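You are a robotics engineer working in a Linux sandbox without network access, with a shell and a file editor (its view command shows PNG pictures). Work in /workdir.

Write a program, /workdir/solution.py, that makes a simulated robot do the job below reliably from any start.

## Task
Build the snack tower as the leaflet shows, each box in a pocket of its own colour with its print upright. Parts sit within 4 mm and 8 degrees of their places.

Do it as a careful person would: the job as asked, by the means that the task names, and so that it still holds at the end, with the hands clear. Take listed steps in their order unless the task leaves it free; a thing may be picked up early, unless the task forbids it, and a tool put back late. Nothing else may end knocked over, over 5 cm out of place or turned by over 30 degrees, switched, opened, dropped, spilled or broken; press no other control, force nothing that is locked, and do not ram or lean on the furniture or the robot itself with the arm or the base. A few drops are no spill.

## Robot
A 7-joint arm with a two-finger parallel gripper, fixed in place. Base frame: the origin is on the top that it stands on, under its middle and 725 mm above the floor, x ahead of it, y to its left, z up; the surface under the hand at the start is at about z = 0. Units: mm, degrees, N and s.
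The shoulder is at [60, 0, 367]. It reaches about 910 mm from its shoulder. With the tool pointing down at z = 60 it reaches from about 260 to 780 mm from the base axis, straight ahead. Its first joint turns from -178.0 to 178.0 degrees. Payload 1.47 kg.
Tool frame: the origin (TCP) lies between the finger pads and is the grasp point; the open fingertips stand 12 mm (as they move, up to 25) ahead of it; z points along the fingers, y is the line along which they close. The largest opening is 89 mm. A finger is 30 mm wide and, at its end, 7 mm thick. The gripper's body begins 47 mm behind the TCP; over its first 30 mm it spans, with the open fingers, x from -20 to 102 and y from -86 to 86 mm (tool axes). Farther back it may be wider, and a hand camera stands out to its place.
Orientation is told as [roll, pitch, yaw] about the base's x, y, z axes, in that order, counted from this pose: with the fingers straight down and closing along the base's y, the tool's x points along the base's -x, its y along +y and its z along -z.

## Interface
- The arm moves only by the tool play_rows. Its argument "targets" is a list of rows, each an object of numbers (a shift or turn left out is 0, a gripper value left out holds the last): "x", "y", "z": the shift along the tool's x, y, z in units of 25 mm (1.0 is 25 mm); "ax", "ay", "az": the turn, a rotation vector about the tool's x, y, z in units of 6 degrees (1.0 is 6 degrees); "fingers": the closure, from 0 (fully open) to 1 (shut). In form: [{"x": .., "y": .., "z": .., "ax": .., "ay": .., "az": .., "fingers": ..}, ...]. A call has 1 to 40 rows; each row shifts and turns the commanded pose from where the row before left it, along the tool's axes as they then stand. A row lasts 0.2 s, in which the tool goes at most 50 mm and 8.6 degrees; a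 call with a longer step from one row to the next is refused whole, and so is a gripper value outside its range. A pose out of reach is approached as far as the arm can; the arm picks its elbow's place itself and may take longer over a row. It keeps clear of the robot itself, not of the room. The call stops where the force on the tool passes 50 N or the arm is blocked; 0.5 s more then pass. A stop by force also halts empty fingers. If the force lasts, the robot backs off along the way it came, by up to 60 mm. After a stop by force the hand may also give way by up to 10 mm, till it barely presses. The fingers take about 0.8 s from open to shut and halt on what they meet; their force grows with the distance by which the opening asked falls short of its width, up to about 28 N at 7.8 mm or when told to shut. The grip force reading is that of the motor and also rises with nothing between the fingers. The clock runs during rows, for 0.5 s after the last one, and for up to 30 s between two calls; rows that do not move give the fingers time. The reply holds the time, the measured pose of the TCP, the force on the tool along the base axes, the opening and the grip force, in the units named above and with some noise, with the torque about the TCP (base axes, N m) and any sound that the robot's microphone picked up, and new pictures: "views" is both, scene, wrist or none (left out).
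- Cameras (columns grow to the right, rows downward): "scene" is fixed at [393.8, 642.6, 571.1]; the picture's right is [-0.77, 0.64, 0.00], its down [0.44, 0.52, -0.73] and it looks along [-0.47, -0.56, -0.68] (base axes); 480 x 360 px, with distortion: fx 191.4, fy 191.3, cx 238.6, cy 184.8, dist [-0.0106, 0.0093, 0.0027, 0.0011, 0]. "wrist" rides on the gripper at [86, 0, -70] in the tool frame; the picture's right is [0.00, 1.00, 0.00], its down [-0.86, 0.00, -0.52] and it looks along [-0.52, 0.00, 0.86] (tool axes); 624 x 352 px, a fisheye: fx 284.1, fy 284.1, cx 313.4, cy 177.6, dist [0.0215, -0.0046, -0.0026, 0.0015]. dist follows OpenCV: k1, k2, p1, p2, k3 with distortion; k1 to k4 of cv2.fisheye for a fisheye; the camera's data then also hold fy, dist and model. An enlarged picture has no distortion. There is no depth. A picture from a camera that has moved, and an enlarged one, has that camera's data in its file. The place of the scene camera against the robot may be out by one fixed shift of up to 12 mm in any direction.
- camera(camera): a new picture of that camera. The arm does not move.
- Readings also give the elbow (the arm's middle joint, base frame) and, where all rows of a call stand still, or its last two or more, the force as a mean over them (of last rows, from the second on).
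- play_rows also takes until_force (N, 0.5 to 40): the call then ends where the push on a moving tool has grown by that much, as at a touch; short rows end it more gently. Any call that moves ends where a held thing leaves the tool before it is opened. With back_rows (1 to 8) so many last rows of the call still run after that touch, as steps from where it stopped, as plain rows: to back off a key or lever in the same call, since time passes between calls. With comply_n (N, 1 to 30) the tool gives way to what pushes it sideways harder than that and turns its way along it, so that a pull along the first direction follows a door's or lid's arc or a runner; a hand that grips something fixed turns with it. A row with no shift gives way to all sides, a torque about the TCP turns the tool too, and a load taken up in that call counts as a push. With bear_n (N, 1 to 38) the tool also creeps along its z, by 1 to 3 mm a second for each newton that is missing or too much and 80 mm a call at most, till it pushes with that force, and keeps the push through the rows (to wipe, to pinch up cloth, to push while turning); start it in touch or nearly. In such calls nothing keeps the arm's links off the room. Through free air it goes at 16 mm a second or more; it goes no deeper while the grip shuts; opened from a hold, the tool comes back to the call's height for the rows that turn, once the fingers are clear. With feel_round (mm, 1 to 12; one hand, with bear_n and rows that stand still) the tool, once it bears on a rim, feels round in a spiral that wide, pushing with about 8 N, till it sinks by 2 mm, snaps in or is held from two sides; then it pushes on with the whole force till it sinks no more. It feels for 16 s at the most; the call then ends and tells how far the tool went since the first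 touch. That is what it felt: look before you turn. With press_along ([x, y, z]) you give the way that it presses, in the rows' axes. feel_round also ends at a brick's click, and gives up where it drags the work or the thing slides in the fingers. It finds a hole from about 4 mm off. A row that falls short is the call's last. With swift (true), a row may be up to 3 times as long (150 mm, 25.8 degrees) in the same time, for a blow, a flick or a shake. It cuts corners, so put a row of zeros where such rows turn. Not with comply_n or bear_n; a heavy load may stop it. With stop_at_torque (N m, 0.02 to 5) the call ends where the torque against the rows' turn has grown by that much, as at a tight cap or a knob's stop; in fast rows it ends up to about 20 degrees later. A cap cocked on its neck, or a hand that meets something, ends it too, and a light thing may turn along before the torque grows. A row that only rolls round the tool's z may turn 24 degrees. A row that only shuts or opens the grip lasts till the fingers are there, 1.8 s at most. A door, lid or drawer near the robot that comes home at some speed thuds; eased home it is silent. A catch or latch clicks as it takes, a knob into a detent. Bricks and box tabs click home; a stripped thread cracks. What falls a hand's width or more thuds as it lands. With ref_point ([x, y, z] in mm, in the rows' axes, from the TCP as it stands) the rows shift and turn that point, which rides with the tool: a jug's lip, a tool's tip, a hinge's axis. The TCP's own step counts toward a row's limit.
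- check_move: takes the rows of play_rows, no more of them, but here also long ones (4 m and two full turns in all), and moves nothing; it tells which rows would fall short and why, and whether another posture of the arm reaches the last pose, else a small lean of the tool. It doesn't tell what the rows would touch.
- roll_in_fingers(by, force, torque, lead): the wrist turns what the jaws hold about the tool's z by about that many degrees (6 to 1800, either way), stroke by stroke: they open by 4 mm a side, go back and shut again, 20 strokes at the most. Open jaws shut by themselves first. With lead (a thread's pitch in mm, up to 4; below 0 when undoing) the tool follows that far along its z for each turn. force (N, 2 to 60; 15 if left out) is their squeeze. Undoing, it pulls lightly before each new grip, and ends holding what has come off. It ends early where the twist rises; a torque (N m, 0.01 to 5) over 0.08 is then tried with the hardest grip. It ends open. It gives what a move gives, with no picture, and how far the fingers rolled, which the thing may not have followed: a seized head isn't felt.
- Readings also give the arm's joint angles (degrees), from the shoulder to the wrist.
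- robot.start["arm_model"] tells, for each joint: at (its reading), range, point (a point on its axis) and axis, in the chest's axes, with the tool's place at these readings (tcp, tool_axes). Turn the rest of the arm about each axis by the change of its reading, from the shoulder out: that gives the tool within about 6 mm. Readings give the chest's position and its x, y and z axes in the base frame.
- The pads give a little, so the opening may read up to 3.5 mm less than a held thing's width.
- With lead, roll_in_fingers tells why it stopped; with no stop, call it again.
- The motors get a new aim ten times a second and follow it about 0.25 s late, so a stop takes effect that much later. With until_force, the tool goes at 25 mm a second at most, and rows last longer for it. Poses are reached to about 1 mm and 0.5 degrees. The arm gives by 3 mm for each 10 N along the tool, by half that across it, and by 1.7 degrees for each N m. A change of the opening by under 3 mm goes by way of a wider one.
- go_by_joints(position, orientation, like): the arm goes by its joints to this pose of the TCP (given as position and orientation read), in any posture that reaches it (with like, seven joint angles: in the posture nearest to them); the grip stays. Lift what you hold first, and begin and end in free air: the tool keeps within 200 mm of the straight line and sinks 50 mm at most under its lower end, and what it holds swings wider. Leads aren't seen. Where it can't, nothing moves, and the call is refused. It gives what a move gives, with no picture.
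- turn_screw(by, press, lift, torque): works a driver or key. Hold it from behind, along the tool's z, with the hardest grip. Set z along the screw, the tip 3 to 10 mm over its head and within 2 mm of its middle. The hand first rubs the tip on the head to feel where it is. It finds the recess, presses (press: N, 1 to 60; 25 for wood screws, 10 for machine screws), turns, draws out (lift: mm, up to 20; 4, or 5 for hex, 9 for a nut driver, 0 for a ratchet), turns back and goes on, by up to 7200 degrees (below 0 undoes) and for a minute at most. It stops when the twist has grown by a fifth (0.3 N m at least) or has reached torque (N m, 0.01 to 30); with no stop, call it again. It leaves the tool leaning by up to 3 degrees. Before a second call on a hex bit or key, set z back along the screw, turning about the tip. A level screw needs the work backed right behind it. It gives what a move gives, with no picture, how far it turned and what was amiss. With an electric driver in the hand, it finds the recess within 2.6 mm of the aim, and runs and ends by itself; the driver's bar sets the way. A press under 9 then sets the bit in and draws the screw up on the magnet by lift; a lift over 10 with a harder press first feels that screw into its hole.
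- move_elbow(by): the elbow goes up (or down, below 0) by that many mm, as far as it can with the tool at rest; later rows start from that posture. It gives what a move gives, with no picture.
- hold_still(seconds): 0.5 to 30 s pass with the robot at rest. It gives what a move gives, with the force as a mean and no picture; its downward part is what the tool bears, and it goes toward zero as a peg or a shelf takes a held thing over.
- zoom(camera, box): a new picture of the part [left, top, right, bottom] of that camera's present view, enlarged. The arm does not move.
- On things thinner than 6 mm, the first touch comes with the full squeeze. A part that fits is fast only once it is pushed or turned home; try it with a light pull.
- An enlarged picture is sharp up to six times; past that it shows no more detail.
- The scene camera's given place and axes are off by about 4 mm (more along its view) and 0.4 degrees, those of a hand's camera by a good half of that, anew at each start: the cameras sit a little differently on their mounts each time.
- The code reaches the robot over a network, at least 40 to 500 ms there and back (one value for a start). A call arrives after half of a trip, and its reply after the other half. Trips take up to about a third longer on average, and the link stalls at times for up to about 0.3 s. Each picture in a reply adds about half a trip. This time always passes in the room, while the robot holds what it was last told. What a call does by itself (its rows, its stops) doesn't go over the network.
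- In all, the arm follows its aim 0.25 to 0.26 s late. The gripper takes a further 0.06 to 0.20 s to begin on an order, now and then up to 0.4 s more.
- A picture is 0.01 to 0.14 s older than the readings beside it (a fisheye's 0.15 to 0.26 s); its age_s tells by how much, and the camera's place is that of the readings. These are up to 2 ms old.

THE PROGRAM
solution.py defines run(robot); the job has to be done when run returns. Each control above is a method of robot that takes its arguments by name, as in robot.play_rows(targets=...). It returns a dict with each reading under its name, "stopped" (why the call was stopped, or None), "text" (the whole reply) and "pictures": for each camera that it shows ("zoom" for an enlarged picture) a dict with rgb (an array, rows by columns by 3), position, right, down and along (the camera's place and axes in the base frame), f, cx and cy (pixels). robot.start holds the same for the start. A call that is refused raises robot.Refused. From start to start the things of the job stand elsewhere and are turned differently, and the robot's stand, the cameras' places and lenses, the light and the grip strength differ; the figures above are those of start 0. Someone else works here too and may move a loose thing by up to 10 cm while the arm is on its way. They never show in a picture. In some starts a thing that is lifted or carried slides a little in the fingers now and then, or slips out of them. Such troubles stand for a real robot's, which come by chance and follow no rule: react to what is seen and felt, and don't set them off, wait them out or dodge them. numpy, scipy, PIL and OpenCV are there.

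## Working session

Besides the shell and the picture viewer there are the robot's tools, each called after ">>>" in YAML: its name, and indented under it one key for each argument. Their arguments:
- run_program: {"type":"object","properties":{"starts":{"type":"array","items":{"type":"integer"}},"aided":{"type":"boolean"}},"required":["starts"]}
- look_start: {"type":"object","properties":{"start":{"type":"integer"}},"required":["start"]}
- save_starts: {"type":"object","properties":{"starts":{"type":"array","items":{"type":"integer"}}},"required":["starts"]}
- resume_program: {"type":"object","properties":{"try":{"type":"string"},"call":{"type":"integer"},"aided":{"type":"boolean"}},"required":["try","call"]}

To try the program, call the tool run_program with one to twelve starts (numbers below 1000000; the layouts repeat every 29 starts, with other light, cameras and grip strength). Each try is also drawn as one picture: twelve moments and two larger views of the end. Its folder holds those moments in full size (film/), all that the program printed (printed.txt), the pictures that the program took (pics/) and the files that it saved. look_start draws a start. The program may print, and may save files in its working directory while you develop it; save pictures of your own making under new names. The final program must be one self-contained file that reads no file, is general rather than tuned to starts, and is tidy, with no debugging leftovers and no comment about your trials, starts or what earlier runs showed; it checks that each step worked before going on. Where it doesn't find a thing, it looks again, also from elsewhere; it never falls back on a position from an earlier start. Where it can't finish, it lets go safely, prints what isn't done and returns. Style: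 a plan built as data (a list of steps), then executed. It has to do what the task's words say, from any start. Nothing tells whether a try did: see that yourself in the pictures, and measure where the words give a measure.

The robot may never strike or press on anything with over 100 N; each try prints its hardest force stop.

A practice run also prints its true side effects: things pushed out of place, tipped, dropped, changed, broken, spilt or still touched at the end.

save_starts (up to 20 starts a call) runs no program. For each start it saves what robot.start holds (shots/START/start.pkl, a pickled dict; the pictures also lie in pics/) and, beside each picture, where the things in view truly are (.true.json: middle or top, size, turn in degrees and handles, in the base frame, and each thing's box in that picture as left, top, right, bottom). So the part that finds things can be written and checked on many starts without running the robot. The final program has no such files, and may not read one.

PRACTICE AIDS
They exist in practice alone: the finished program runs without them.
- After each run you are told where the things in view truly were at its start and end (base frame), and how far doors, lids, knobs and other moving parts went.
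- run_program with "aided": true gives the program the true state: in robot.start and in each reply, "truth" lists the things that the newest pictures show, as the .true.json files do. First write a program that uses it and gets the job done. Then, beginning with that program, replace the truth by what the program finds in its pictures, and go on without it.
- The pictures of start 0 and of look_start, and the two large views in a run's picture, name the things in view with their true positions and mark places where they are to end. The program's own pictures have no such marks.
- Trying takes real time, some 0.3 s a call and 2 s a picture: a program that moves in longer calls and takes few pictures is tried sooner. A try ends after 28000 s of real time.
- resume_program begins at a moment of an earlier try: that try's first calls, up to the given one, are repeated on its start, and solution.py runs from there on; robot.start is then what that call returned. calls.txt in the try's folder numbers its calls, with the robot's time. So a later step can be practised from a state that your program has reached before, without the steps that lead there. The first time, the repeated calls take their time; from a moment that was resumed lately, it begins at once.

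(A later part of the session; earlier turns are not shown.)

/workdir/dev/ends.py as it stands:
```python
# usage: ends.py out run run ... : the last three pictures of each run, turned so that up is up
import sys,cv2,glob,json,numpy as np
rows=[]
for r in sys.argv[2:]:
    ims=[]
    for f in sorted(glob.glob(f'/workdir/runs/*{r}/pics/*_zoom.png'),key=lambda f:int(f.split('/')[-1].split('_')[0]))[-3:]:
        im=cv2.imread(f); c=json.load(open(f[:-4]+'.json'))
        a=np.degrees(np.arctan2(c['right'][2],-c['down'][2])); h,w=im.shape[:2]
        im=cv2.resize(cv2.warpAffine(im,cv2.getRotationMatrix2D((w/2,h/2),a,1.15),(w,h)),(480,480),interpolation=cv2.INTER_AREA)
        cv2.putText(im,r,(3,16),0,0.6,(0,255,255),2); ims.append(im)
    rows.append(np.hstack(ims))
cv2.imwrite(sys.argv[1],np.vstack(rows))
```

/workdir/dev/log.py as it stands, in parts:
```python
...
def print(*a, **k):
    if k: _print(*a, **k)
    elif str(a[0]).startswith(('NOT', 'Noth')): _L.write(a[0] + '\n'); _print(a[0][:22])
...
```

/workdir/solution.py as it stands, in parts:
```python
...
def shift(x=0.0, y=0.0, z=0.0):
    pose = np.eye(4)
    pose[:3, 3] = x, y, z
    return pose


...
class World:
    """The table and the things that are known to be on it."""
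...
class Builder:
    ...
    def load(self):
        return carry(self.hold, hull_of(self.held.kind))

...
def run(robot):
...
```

```bash
cd /workdir && cat > /tmp/e25.txt <<'EOF'
91: tower base middle [336.0, -322.0, 19.0], turned -6.0 degrees; red wafer box middle [328.0, -390.0, 52.0], turned -8.0 degrees; blue wafer box middle [283.0, -365.0, 52.0], turned 128.0 degrees; red wafer box middle [269.0, -314.0, 52.0], turned -96.0 degrees; blue wafer box middle [378.0, -375.0, 52.0], turned -142.0 degrees; red wafer box middle [403.0, -329.0, 52.0], turned -96.0 degrees; blue wafer box middle [293.0, -269.0, 52.0], turned -143.0 degrees; green mint box middle [341.0, -272.0, 132.0], turned 175.0 degrees; green mint box middle [387.0, -326.0, 132.0], turned 84.0 degrees; green mint box middle [285.0, -318.0, 132.0], turned -96.0 degrees; green mint box middle [331.0, -373.0, 132.0], turned -6.0 degrees; upper tier middle [336.0, -322.0, 125.0], turned -5.0 degrees; flower topper middle [336.0, -322.0, 167.0], turned 84.0 degrees
92: tower base middle [322.0, -280.0, 19.0], turned 79.0 degrees; red wafer box middle [388.0, -293.0, 52.0], turned 79.0 degrees; blue wafer box middle [284.0, -224.0, 52.0], turned 35.0 degrees; red wafer box middle [310.0, -346.0, 52.0], turned -11.0 degrees; blue wafer box middle [379.0, -242.0, 52.0], turned 124.0 degrees; red wafer box middle [334.0, -212.0, 52.0], turned -11.0 degrees; blue wafer box middle [360.0, -337.0, 52.0], turned 34.0 degrees; blue wafer box middle [266.0, -318.0, 52.0], turned -56.0 degrees; green mint box middle [272.0, -269.0, 132.0], turned -101.0 degrees; green mint box middle [371.0, -290.0, 132.0], turned -102.0 degrees; green mint box middle [333.0, -230.0, 132.0], turned 169.0 degrees; green mint box middle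 [313.0, -329.0, 132.0], turned -12.0 degrees; upper tier middle [322.0, -280.0, 125.0], turned 168.0 degrees; flower topper middle [322.0, -280.0, 167.0], turned 139.0 degrees
93: tower base middle [423.0, 64.0, 19.0], turned -43.0 degrees; centre post middle [423.0, 64.0, 62.0], turned -42.0 degrees; red wafer box middle [470.0, 114.0, 52.0], turned -43.0 degrees; blue wafer box middle [491.0, 67.0, 52.0], turned -89.0 degrees; red wafer box middle [473.0, 19.0, 52.0], turned -134.0 degrees; blue wafer box middle [425.0, -3.0, 52.0], turned 2.0 degrees; red wafer box middle [377.0, 15.0, 52.0], turned 136.0 degrees; blue wafer box middle [356.0, 62.0, 52.0], turned 91.0 degrees; green mint box middle [390.0, 27.0, 132.0], turned 137.0 degrees; green mint box middle [462.0, 30.0, 132.0], turned -133.0 degrees; green mint box middle [386.0, 98.0, 132.0], turned 47.0 degrees; green mint box middle [458.0, 101.0, 132.0], turned -43.0 degrees; upper tier middle [423.0, 64.0, 125.0], turned 137.0 degrees; flower topper middle [424.0, 64.0, 167.0], turned 137.0 degrees
94: tower base middle [474.0, 22.0, 19.0], turned -46.0 degrees; centre post middle [473.0, 22.0, 62.0], turned -136.0 degrees; red wafer box middle [424.0, -24.0, 52.0], turned 134.0 degrees; blue wafer box middle [406.0, 24.0, 52.0], turned 89.0 degrees; red wafer box middle [521.0, -27.0, 52.0], turned -137.0 degrees; blue wafer box middle [542.0, 20.0, 52.0], turned 89.0 degrees; red wafer box middle [522.0, 68.0, 52.0], turned 134.0 degrees; blue wafer box middle [472.0, -46.0, 52.0], turned 178.0 degrees; green mint box middle [508.0, -15.0, 132.0], turned 44.0 degrees; green mint box middle [437.0, -13.0, 132.0], turned 133.0 degrees; green mint box middle [439.0, 58.0, 132.0], turned -136.0 degrees; green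 mint box middle [509.0, 58.0, 132.0], turned -46.0 degrees; upper tier middle [473.0, 22.0, 125.0], turned -46.0 degrees; flower topper middle [473.0, 23.0, 167.0], turned -76.0 degrees
95: tower base middle [305.0, -375.0, 19.0], turned 92.0 degrees; red wafer box middle [238.0, -377.0, 52.0], turned 92.0 degrees; blue wafer box middle [351.0, -324.0, 52.0], turned -43.0 degrees; red wafer box middle [372.0, -372.0, 52.0], turned -87.0 degrees; blue wafer box middle [259.0, -425.0, 52.0], turned -43.0 degrees; red wafer box middle [308.0, -443.0, 52.0], turned 2.0 degrees; blue wafer box middle [356.0, -421.0, 52.0], turned 47.0 degrees; green mint box middle [307.0, -426.0, 132.0], turned -177.0 degrees; green mint box middle [304.0, -324.0, 132.0], turned -177.0 degrees; green mint box middle [356.0, -371.0, 132.0], turned 92.0 degrees; green mint box middle [255.0, -376.0, 132.0], turned -87.0 degrees; upper tier middle [305.0, -374.0, 125.0], turned 93.0 degrees; flower topper middle [305.0, -374.0, 167.0], turned 2.0 degrees
96: tower base middle [359.0, -272.0, 19.0], turned 84.0 degrees; centre post middle [360.0, -272.0, 62.0], turned 85.0 degrees; red wafer box middle [353.0, -339.0, 52.0], turned -6.0 degrees; blue wafer box middle [401.0, -325.0, 52.0], turned 39.0 degrees; red wafer box middle [427.0, -278.0, 52.0], turned -96.0 degrees; blue wafer box middle [307.0, -314.0, 52.0], turned -50.0 degrees; blue wafer box middle [412.0, -229.0, 52.0], turned 130.0 degrees; green mint box middle [411.0, -276.0, 132.0], turned -95.0 degrees; green mint box middle [309.0, -268.0, 132.0], turned -94.0 degrees; green mint box middle [364.0, -221.0, 132.0], turned -4.0 degrees; green mint box middle [356.0, -324.0, 132.0], turned 176.0 degrees; upper tier middle [360.0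, -272.0, 125.0], turned 176.0 degrees; flower topper middle [360.0, -273.0, 167.0], turned 146.0 degrees
97: tower base middle [395.0, 67.0, 19.0], turned 141.0 degrees; red wafer box middle [438.0, 120.0, 52.0], turned -40.0 degrees; blue wafer box middle [328.0, 61.0, 52.0], turned 96.0 degrees; red wafer box middle [448.0, 24.0, 52.0], turned -130.0 degrees; blue wafer box middle [402.0, 0.0, 52.0], turned 6.0 degrees; red wafer box middle [352.0, 13.0, 52.0], turned 141.0 degrees; blue wafer box middle [463.0, 73.0, 52.0], turned -84.0 degrees; green mint box middle [437.0, 35.0, 132.0], turned -129.0 degrees; green mint box middle [427.0, 107.0, 132.0], turned -37.0 degrees; green mint box middle [365.0, 27.0, 132.0], turned -38.0 degrees; green mint box middle [356.0, 99.0, 132.0], turned 52.0 degrees; upper tier middle [396.0, 67.0, 125.0], turned 52.0 degrees; flower topper middle [397.0, 68.0, 167.0], turned -68.0 degrees
98: tower base middle [337.0, 371.0, 19.0], turned 3.0 degrees; red wafer box middle [341.0, 303.0, 52.0], turned -176.0 degrees; red wafer box middle [406.0, 375.0, 52.0], turned 94.0 degrees; blue wafer box middle [382.0, 422.0, 52.0], turned 137.0 degrees; red wafer box middle [333.0, 439.0, 52.0], turned -176.0 degrees; blue wafer box middle [388.0, 325.0, 52.0], turned -131.0 degrees; green mint box middle [341.0, 320.0, 132.0], turned -176.0 degrees; green mint box middle [332.0, 421.0, 132.0], turned 5.0 degrees; green mint box middle [388.0, 375.0, 132.0], turned 94.0 degrees; green mint box middle [286.0, 366.0, 132.0], turned -85.0 degrees; upper tier middle [337.0, 371.0, 125.0], turned -176.0 degrees; flower topper middle [337.0, 371.0, 167.0], turned -25.0 degrees
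99: tower base middle [260.0, 181.0, 19.0], turned -91.0 degrees; centre post middle [260.0, 181.0, 62.0], turned -1.0 degrees; red wafer box middle [328.0, 180.0, 52.0], turned -90.0 degrees; blue wafer box middle [308.0, 228.0, 52.0], turned -46.0 degrees; red wafer box middle [258.0, 113.0, 52.0], turned 0.0 degrees; blue wafer box middle [308.0, 132.0, 52.0], turned -135.0 degrees; red wafer box middle [260.0, 249.0, 52.0], turned -1.0 degrees; blue wafer box middle [211.0, 133.0, 52.0], turned 134.0 degrees; blue wafer box middle [211.0, 230.0, 52.0], turned 44.0 degrees; green mint box middle [312.0, 181.0, 132.0], turned -90.0 degrees; green mint box middle [260.0, 131.0, 132.0], turned 179.0 degrees; green mint box middle [210.0, 181.0, 132.0], turned 89.0 degrees; green mint box middle [260.0, 232.0, 132.0], turned 0.0 degrees; upper tier middle [261.0, 181.0, 125.0], turned 89.0 degrees; flower topper middle [261.0, 180.0, 167.0], turned 0.0 degrees
100: tower base middle [320.0, -316.0, 19.0], turned 180.0 degrees; red wafer box middle [319.0, -384.0, 52.0], turned 0.0 degrees; blue wafer box middle [272.0, -364.0, 52.0], turned 136.0 degrees; red wafer box middle [252.0, -316.0, 52.0], turned -89.0 degrees; blue wafer box middle [368.0, -268.0, 52.0], turned -44.0 degrees; red wafer box middle [321.0, -247.0, 52.0], turned 0.0 degrees; blue wafer box middle [369.0, -364.0, 52.0], turned -135.0 degrees; red wafer box middle [388.0, -316.0, 52.0], turned 90.0 degrees; blue wafer box middle [273.0, -269.0, 52.0], turned 45.0 degrees; green mint box middle [321.0, -266.0, 132.0], turned 180.0 degrees; green mint box middle [321.0, -368.0, 132.0], turned -1.0 degrees; green mint box middle [270.0, -315.0, 132.0], turned 90.0 degrees; green mint box middle [372.0,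 -316.0, 132.0], turned -90.0 degrees; upper tier middle [321.0, -316.0, 125.0], turned 180.0 degrees; flower topper middle [321.0, -317.0, 167.0], turned -150.0 degrees
101: tower base middle [515.0, -150.0, 19.0], turned -45.0 degrees; red wafer box middle [563.0, -101.0, 52.0], turned 134.0 degrees; blue wafer box middle [516.0, -82.0, 52.0], turned 179.0 degrees; red wafer box middle [467.0, -101.0, 52.0], turned -134.0 degrees; blue wafer box middle [583.0, -150.0, 52.0], turned 89.0 degrees; red wafer box middle [467.0, -198.0, 52.0], turned -44.0 degrees; blue wafer box middle [447.0, -150.0, 52.0], turned 91.0 degrees; red wafer box middle [563.0, -197.0, 52.0], turned 45.0 degrees; blue wafer box middle [514.0, -217.0, 52.0], turned 180.0 degrees; green mint box middle [551.0, -114.0, 132.0], turned 135.0 degrees; green mint box middle [551.0, -186.0, 132.0], turned -135.0 degrees; green mint box middle [479.0, -186.0, 132.0], turned 135.0 degrees; green mint box middle [478.0, -113.0, 132.0], turned 45.0 degrees; upper tier middle [515.0, -150.0, 125.0], turned -45.0 degrees; flower topper middle [514.0, -149.0, 167.0], turned -105.0 degrees
EOF
python3 dev/final_check.py /tmp/e25.txt
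python3 dev/ends.py /tmp/e1.png 025_start91 025_start92 025_start93 025_start94; python3 dev/ends.py /tmp/e2.png 025_start95 025_start96 025_start97 025_start98; python3 dev/ends.py /tmp/e3.png 025_start99 025_start100 025_start101
```

```text
91 parts seen 12 worst mm 1.4 (green mint box) worst deg 2
92 parts seen 13 worst mm 1.5 (red wafer box) worst deg 1
93 parts seen 13 worst mm 1.9 (green mint box) worst deg 1
94 parts seen 13 worst mm 1.8 (green mint box) worst deg 1
95 parts seen 12 worst mm 2.2 (green mint box) worst deg 1
96 parts seen 12 worst mm 2.6 (green mint box) worst deg 2
97 parts seen 12 worst mm 2.3 (green mint box) worst deg 2
98 parts seen 11 worst mm 2.5 (green mint box) worst deg 2
99 parts seen 14 worst mm 1.6 (blue wafer box) worst deg 1
100 parts seen 14 worst mm 1.7 (blue wafer box) worst deg 1
101 parts seen 14 worst mm 1.6 (blue wafer box) worst deg 1
```

View /tmp/e1.png

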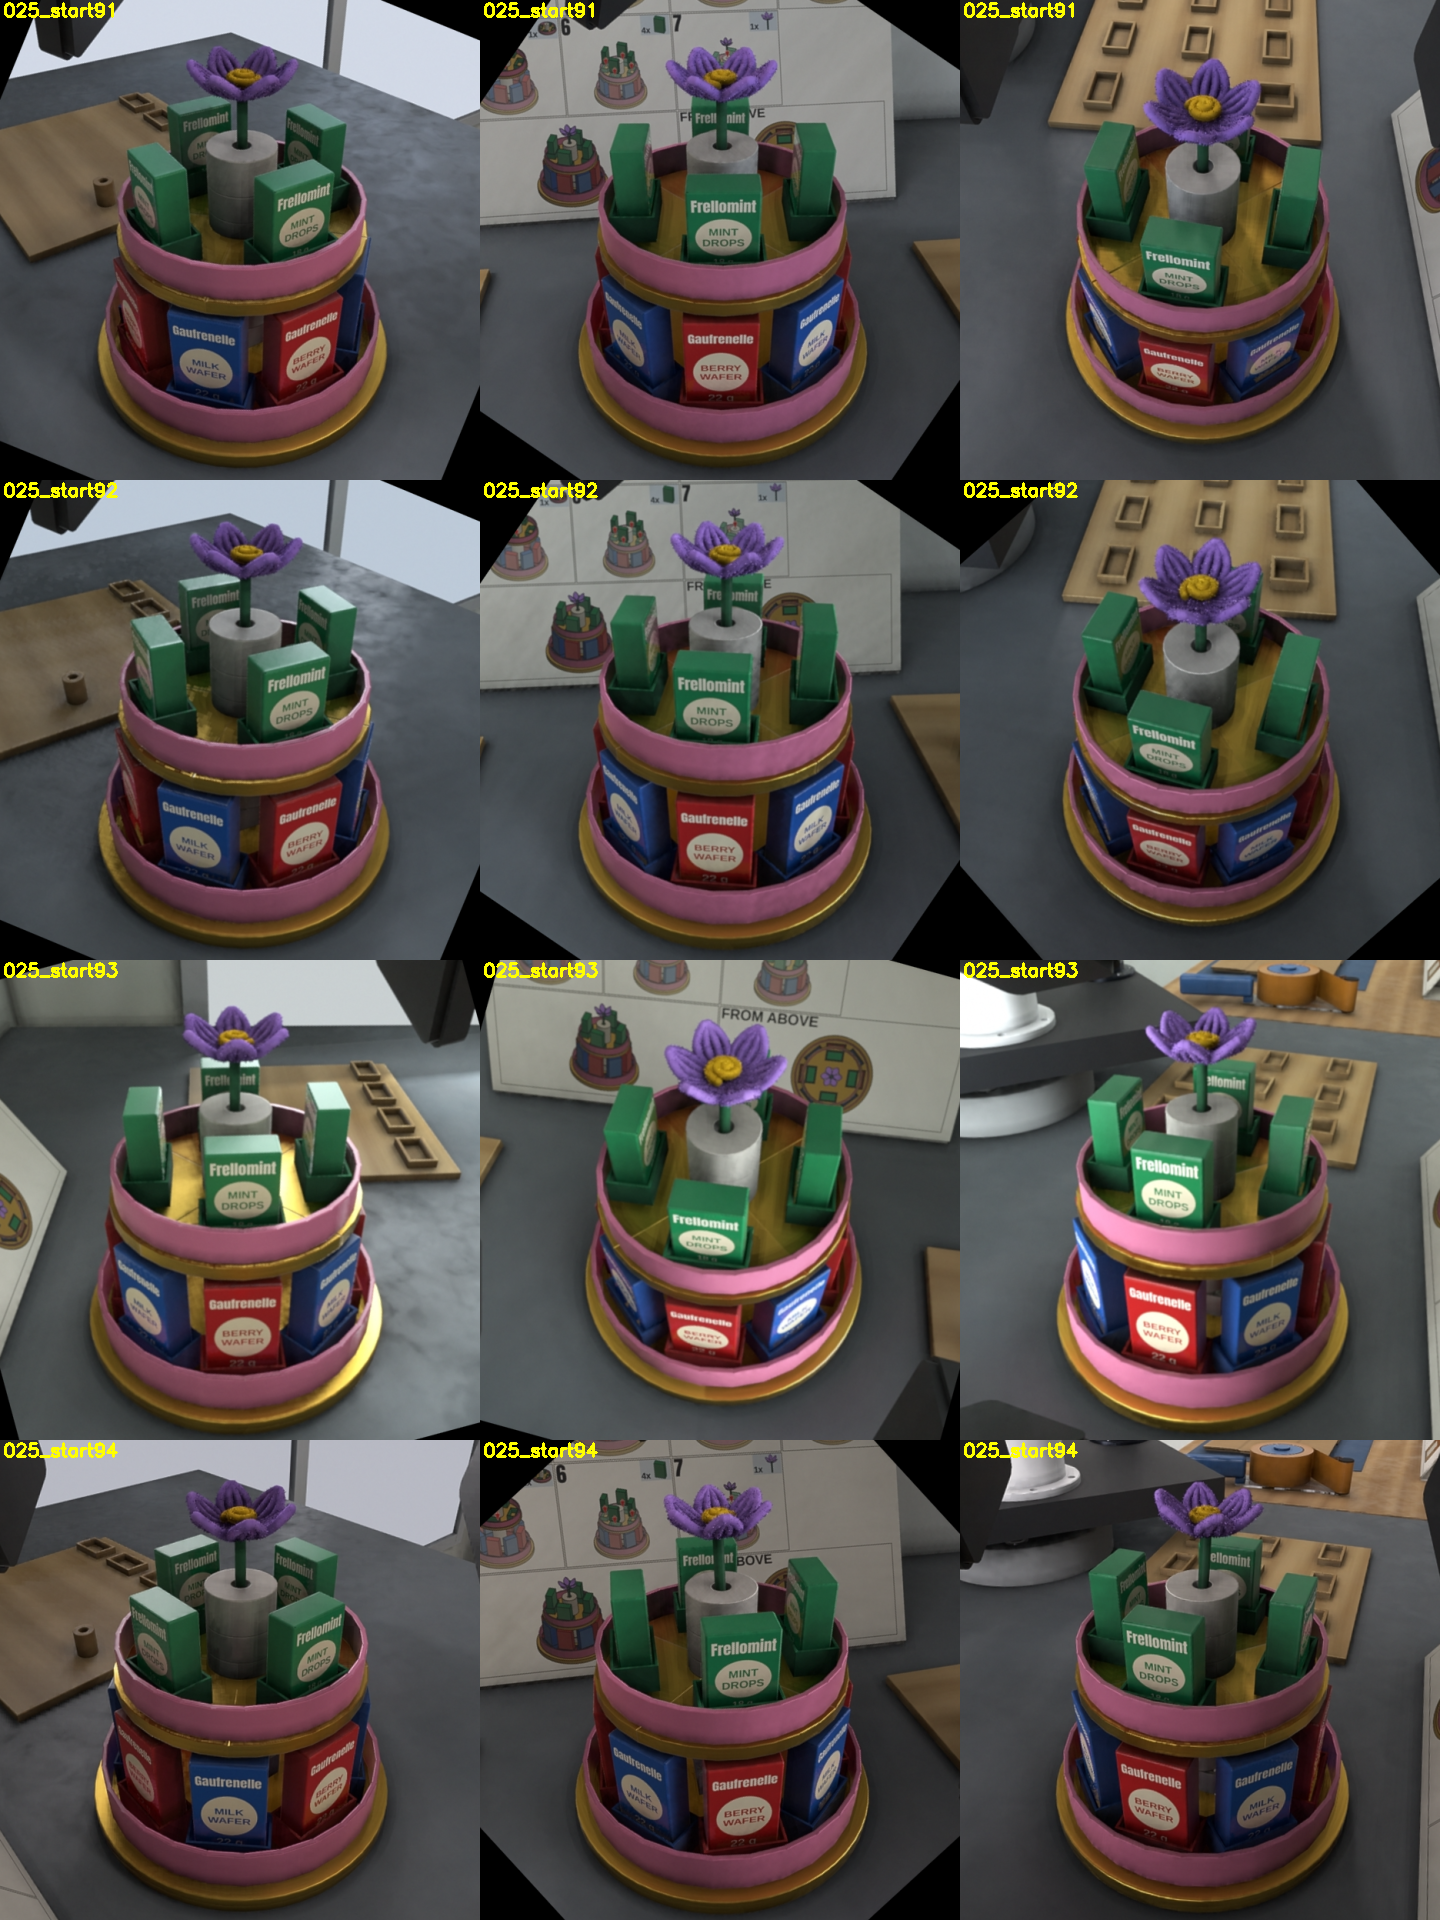

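View /tmp/e2.png

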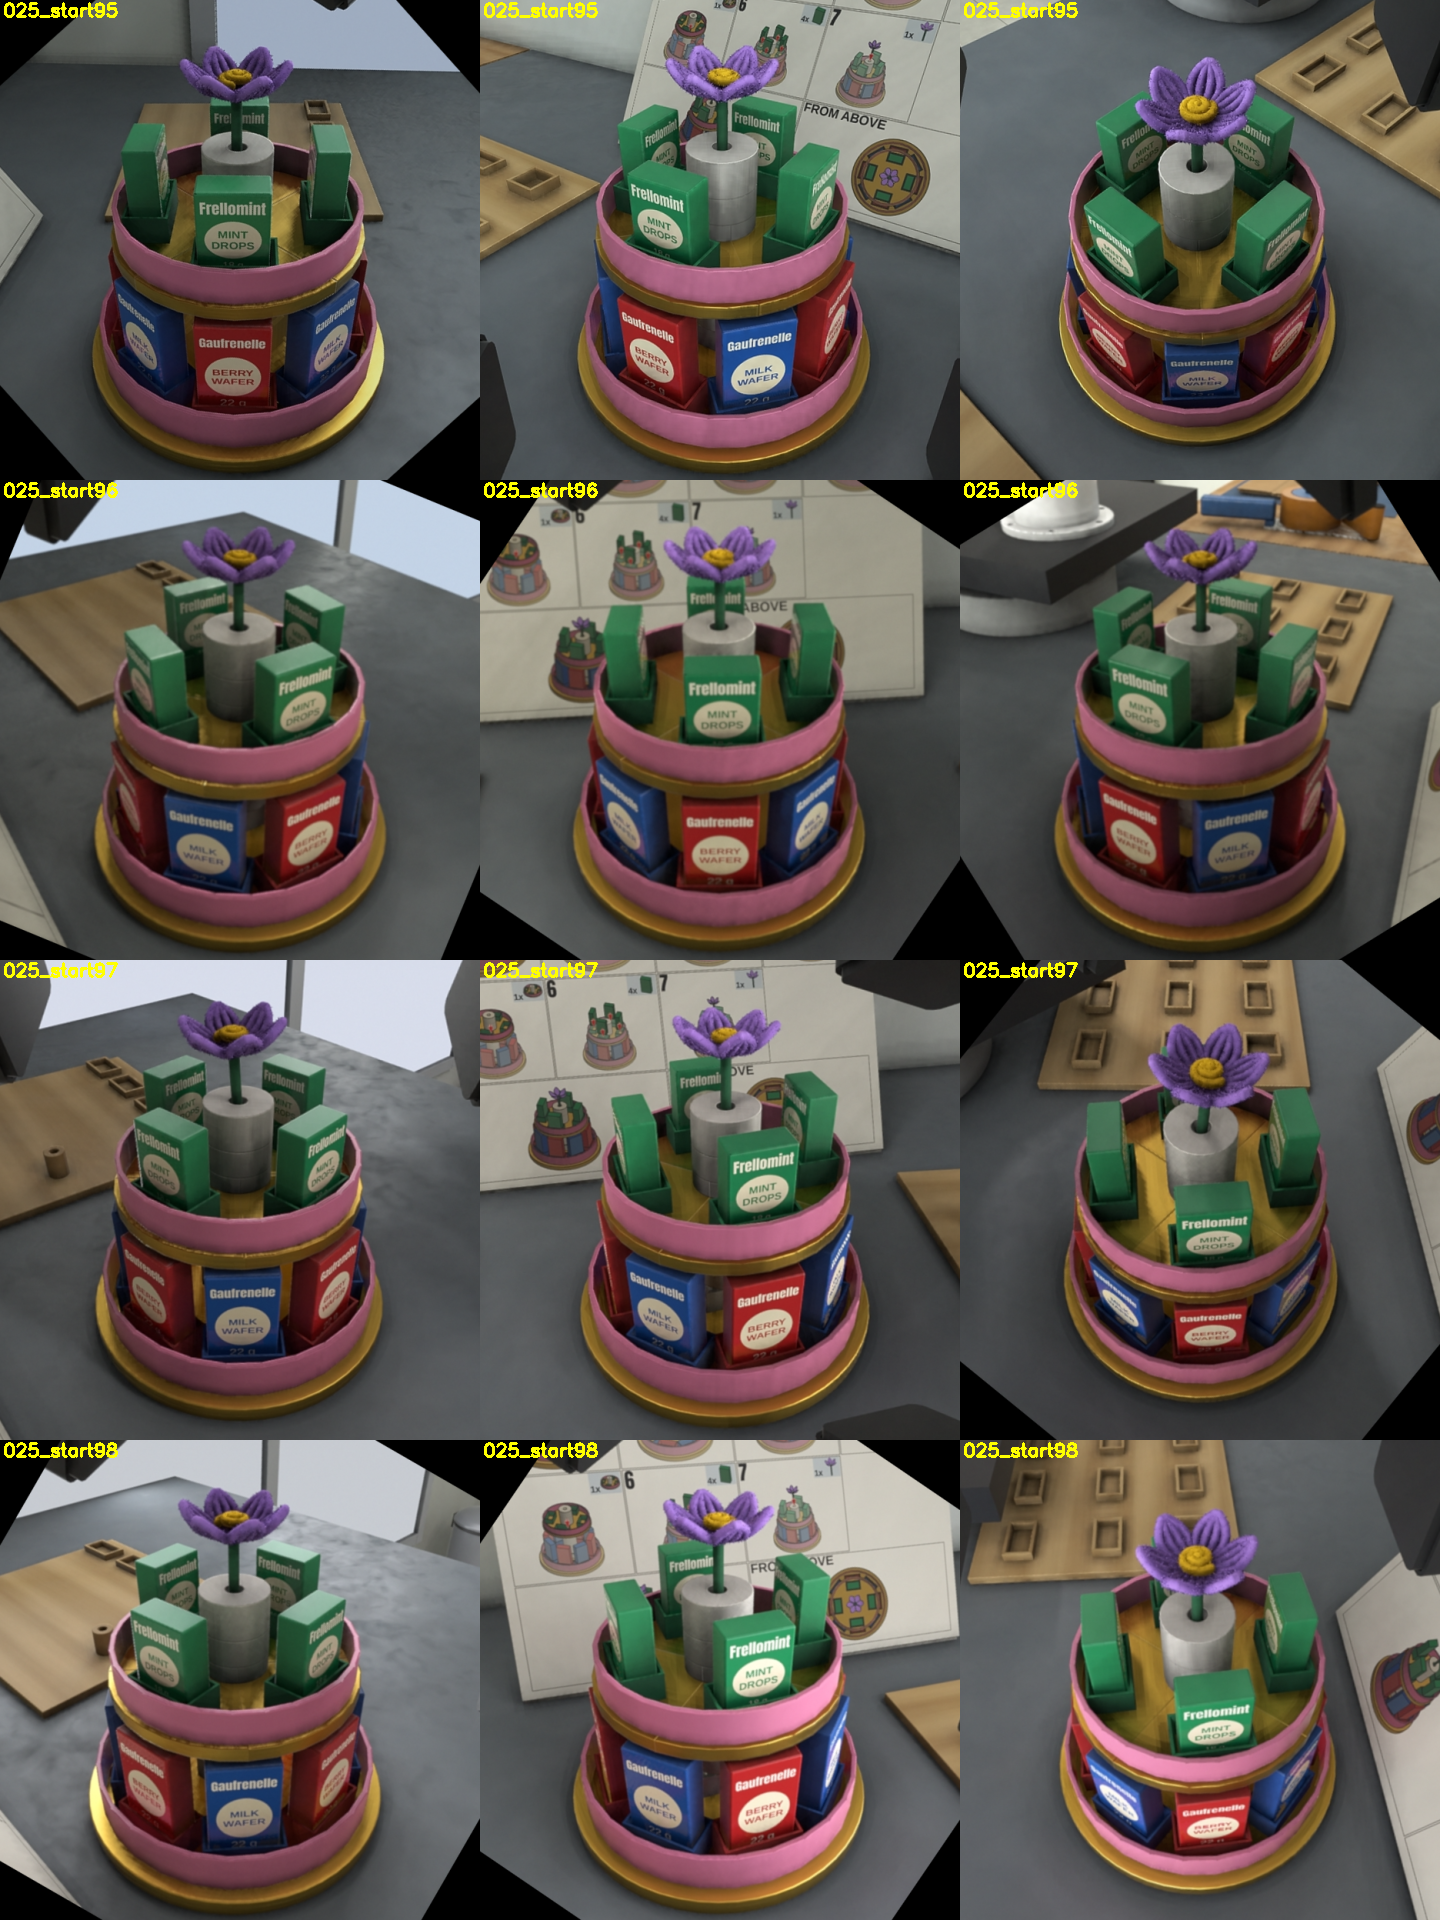

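View /tmp/e3.png

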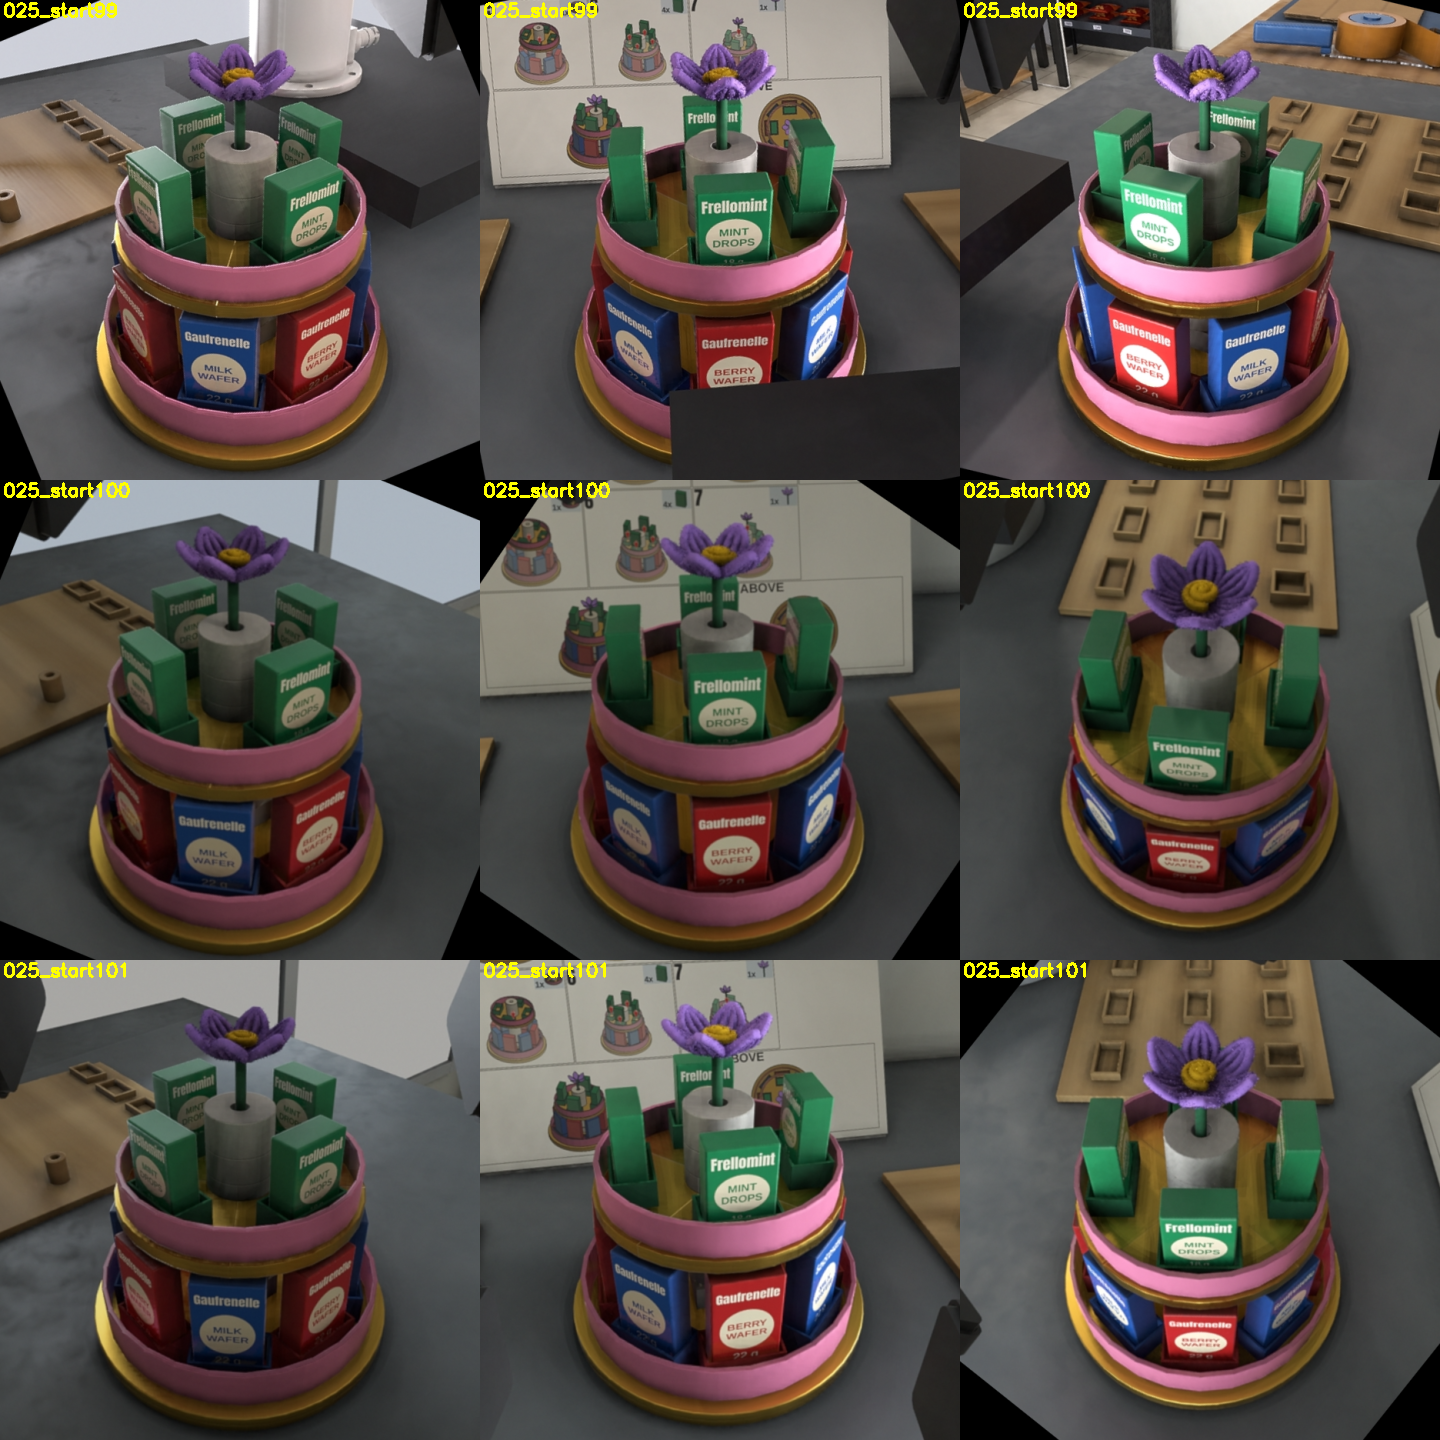

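```bash
cd /workdir && cmp solution.py runs/025_start102/solution.py && echo "solution.py is the tested file"; grep -nE "open\(|truth|pickle|imwrite|imread" solution.py; python3 - <<'EOF'
import pickle, solution as S
class R:
    start = pickle.load(open('/workdir/shots/0/start.pkl','rb'))
    class Refused(Exception): pass
seen = []
def know(self): self.world = S.World(S.shift()); self.arm.fingers = lambda o: None
S.Builder.get_to_know_the_table = know
S.Builder.survey = lambda self, b=None: seen.append(b) or []
S.Builder.take_stock = lambda self, v, **k: None
S.Builder.tower_views = lambda self: []
S.run(R()); print(seen)
EOF
rm -rf __pycache__
```

```text
solution.py is the tested file
  a centre post can't be found
  a centre post can't be found
  a centre post can't be found
NOT DONE: centre post into the base
NOT DONE: red boxes into the red pockets
NOT DONE: blue boxes into the blue pockets
NOT DONE: upper tier onto the post
NOT DONE: green boxes into the green pockets
NOT DONE: flower into the tier's hub
[None, 0, 120, 240, None, 40, 160, 280, None, 80, 200, 320]
```

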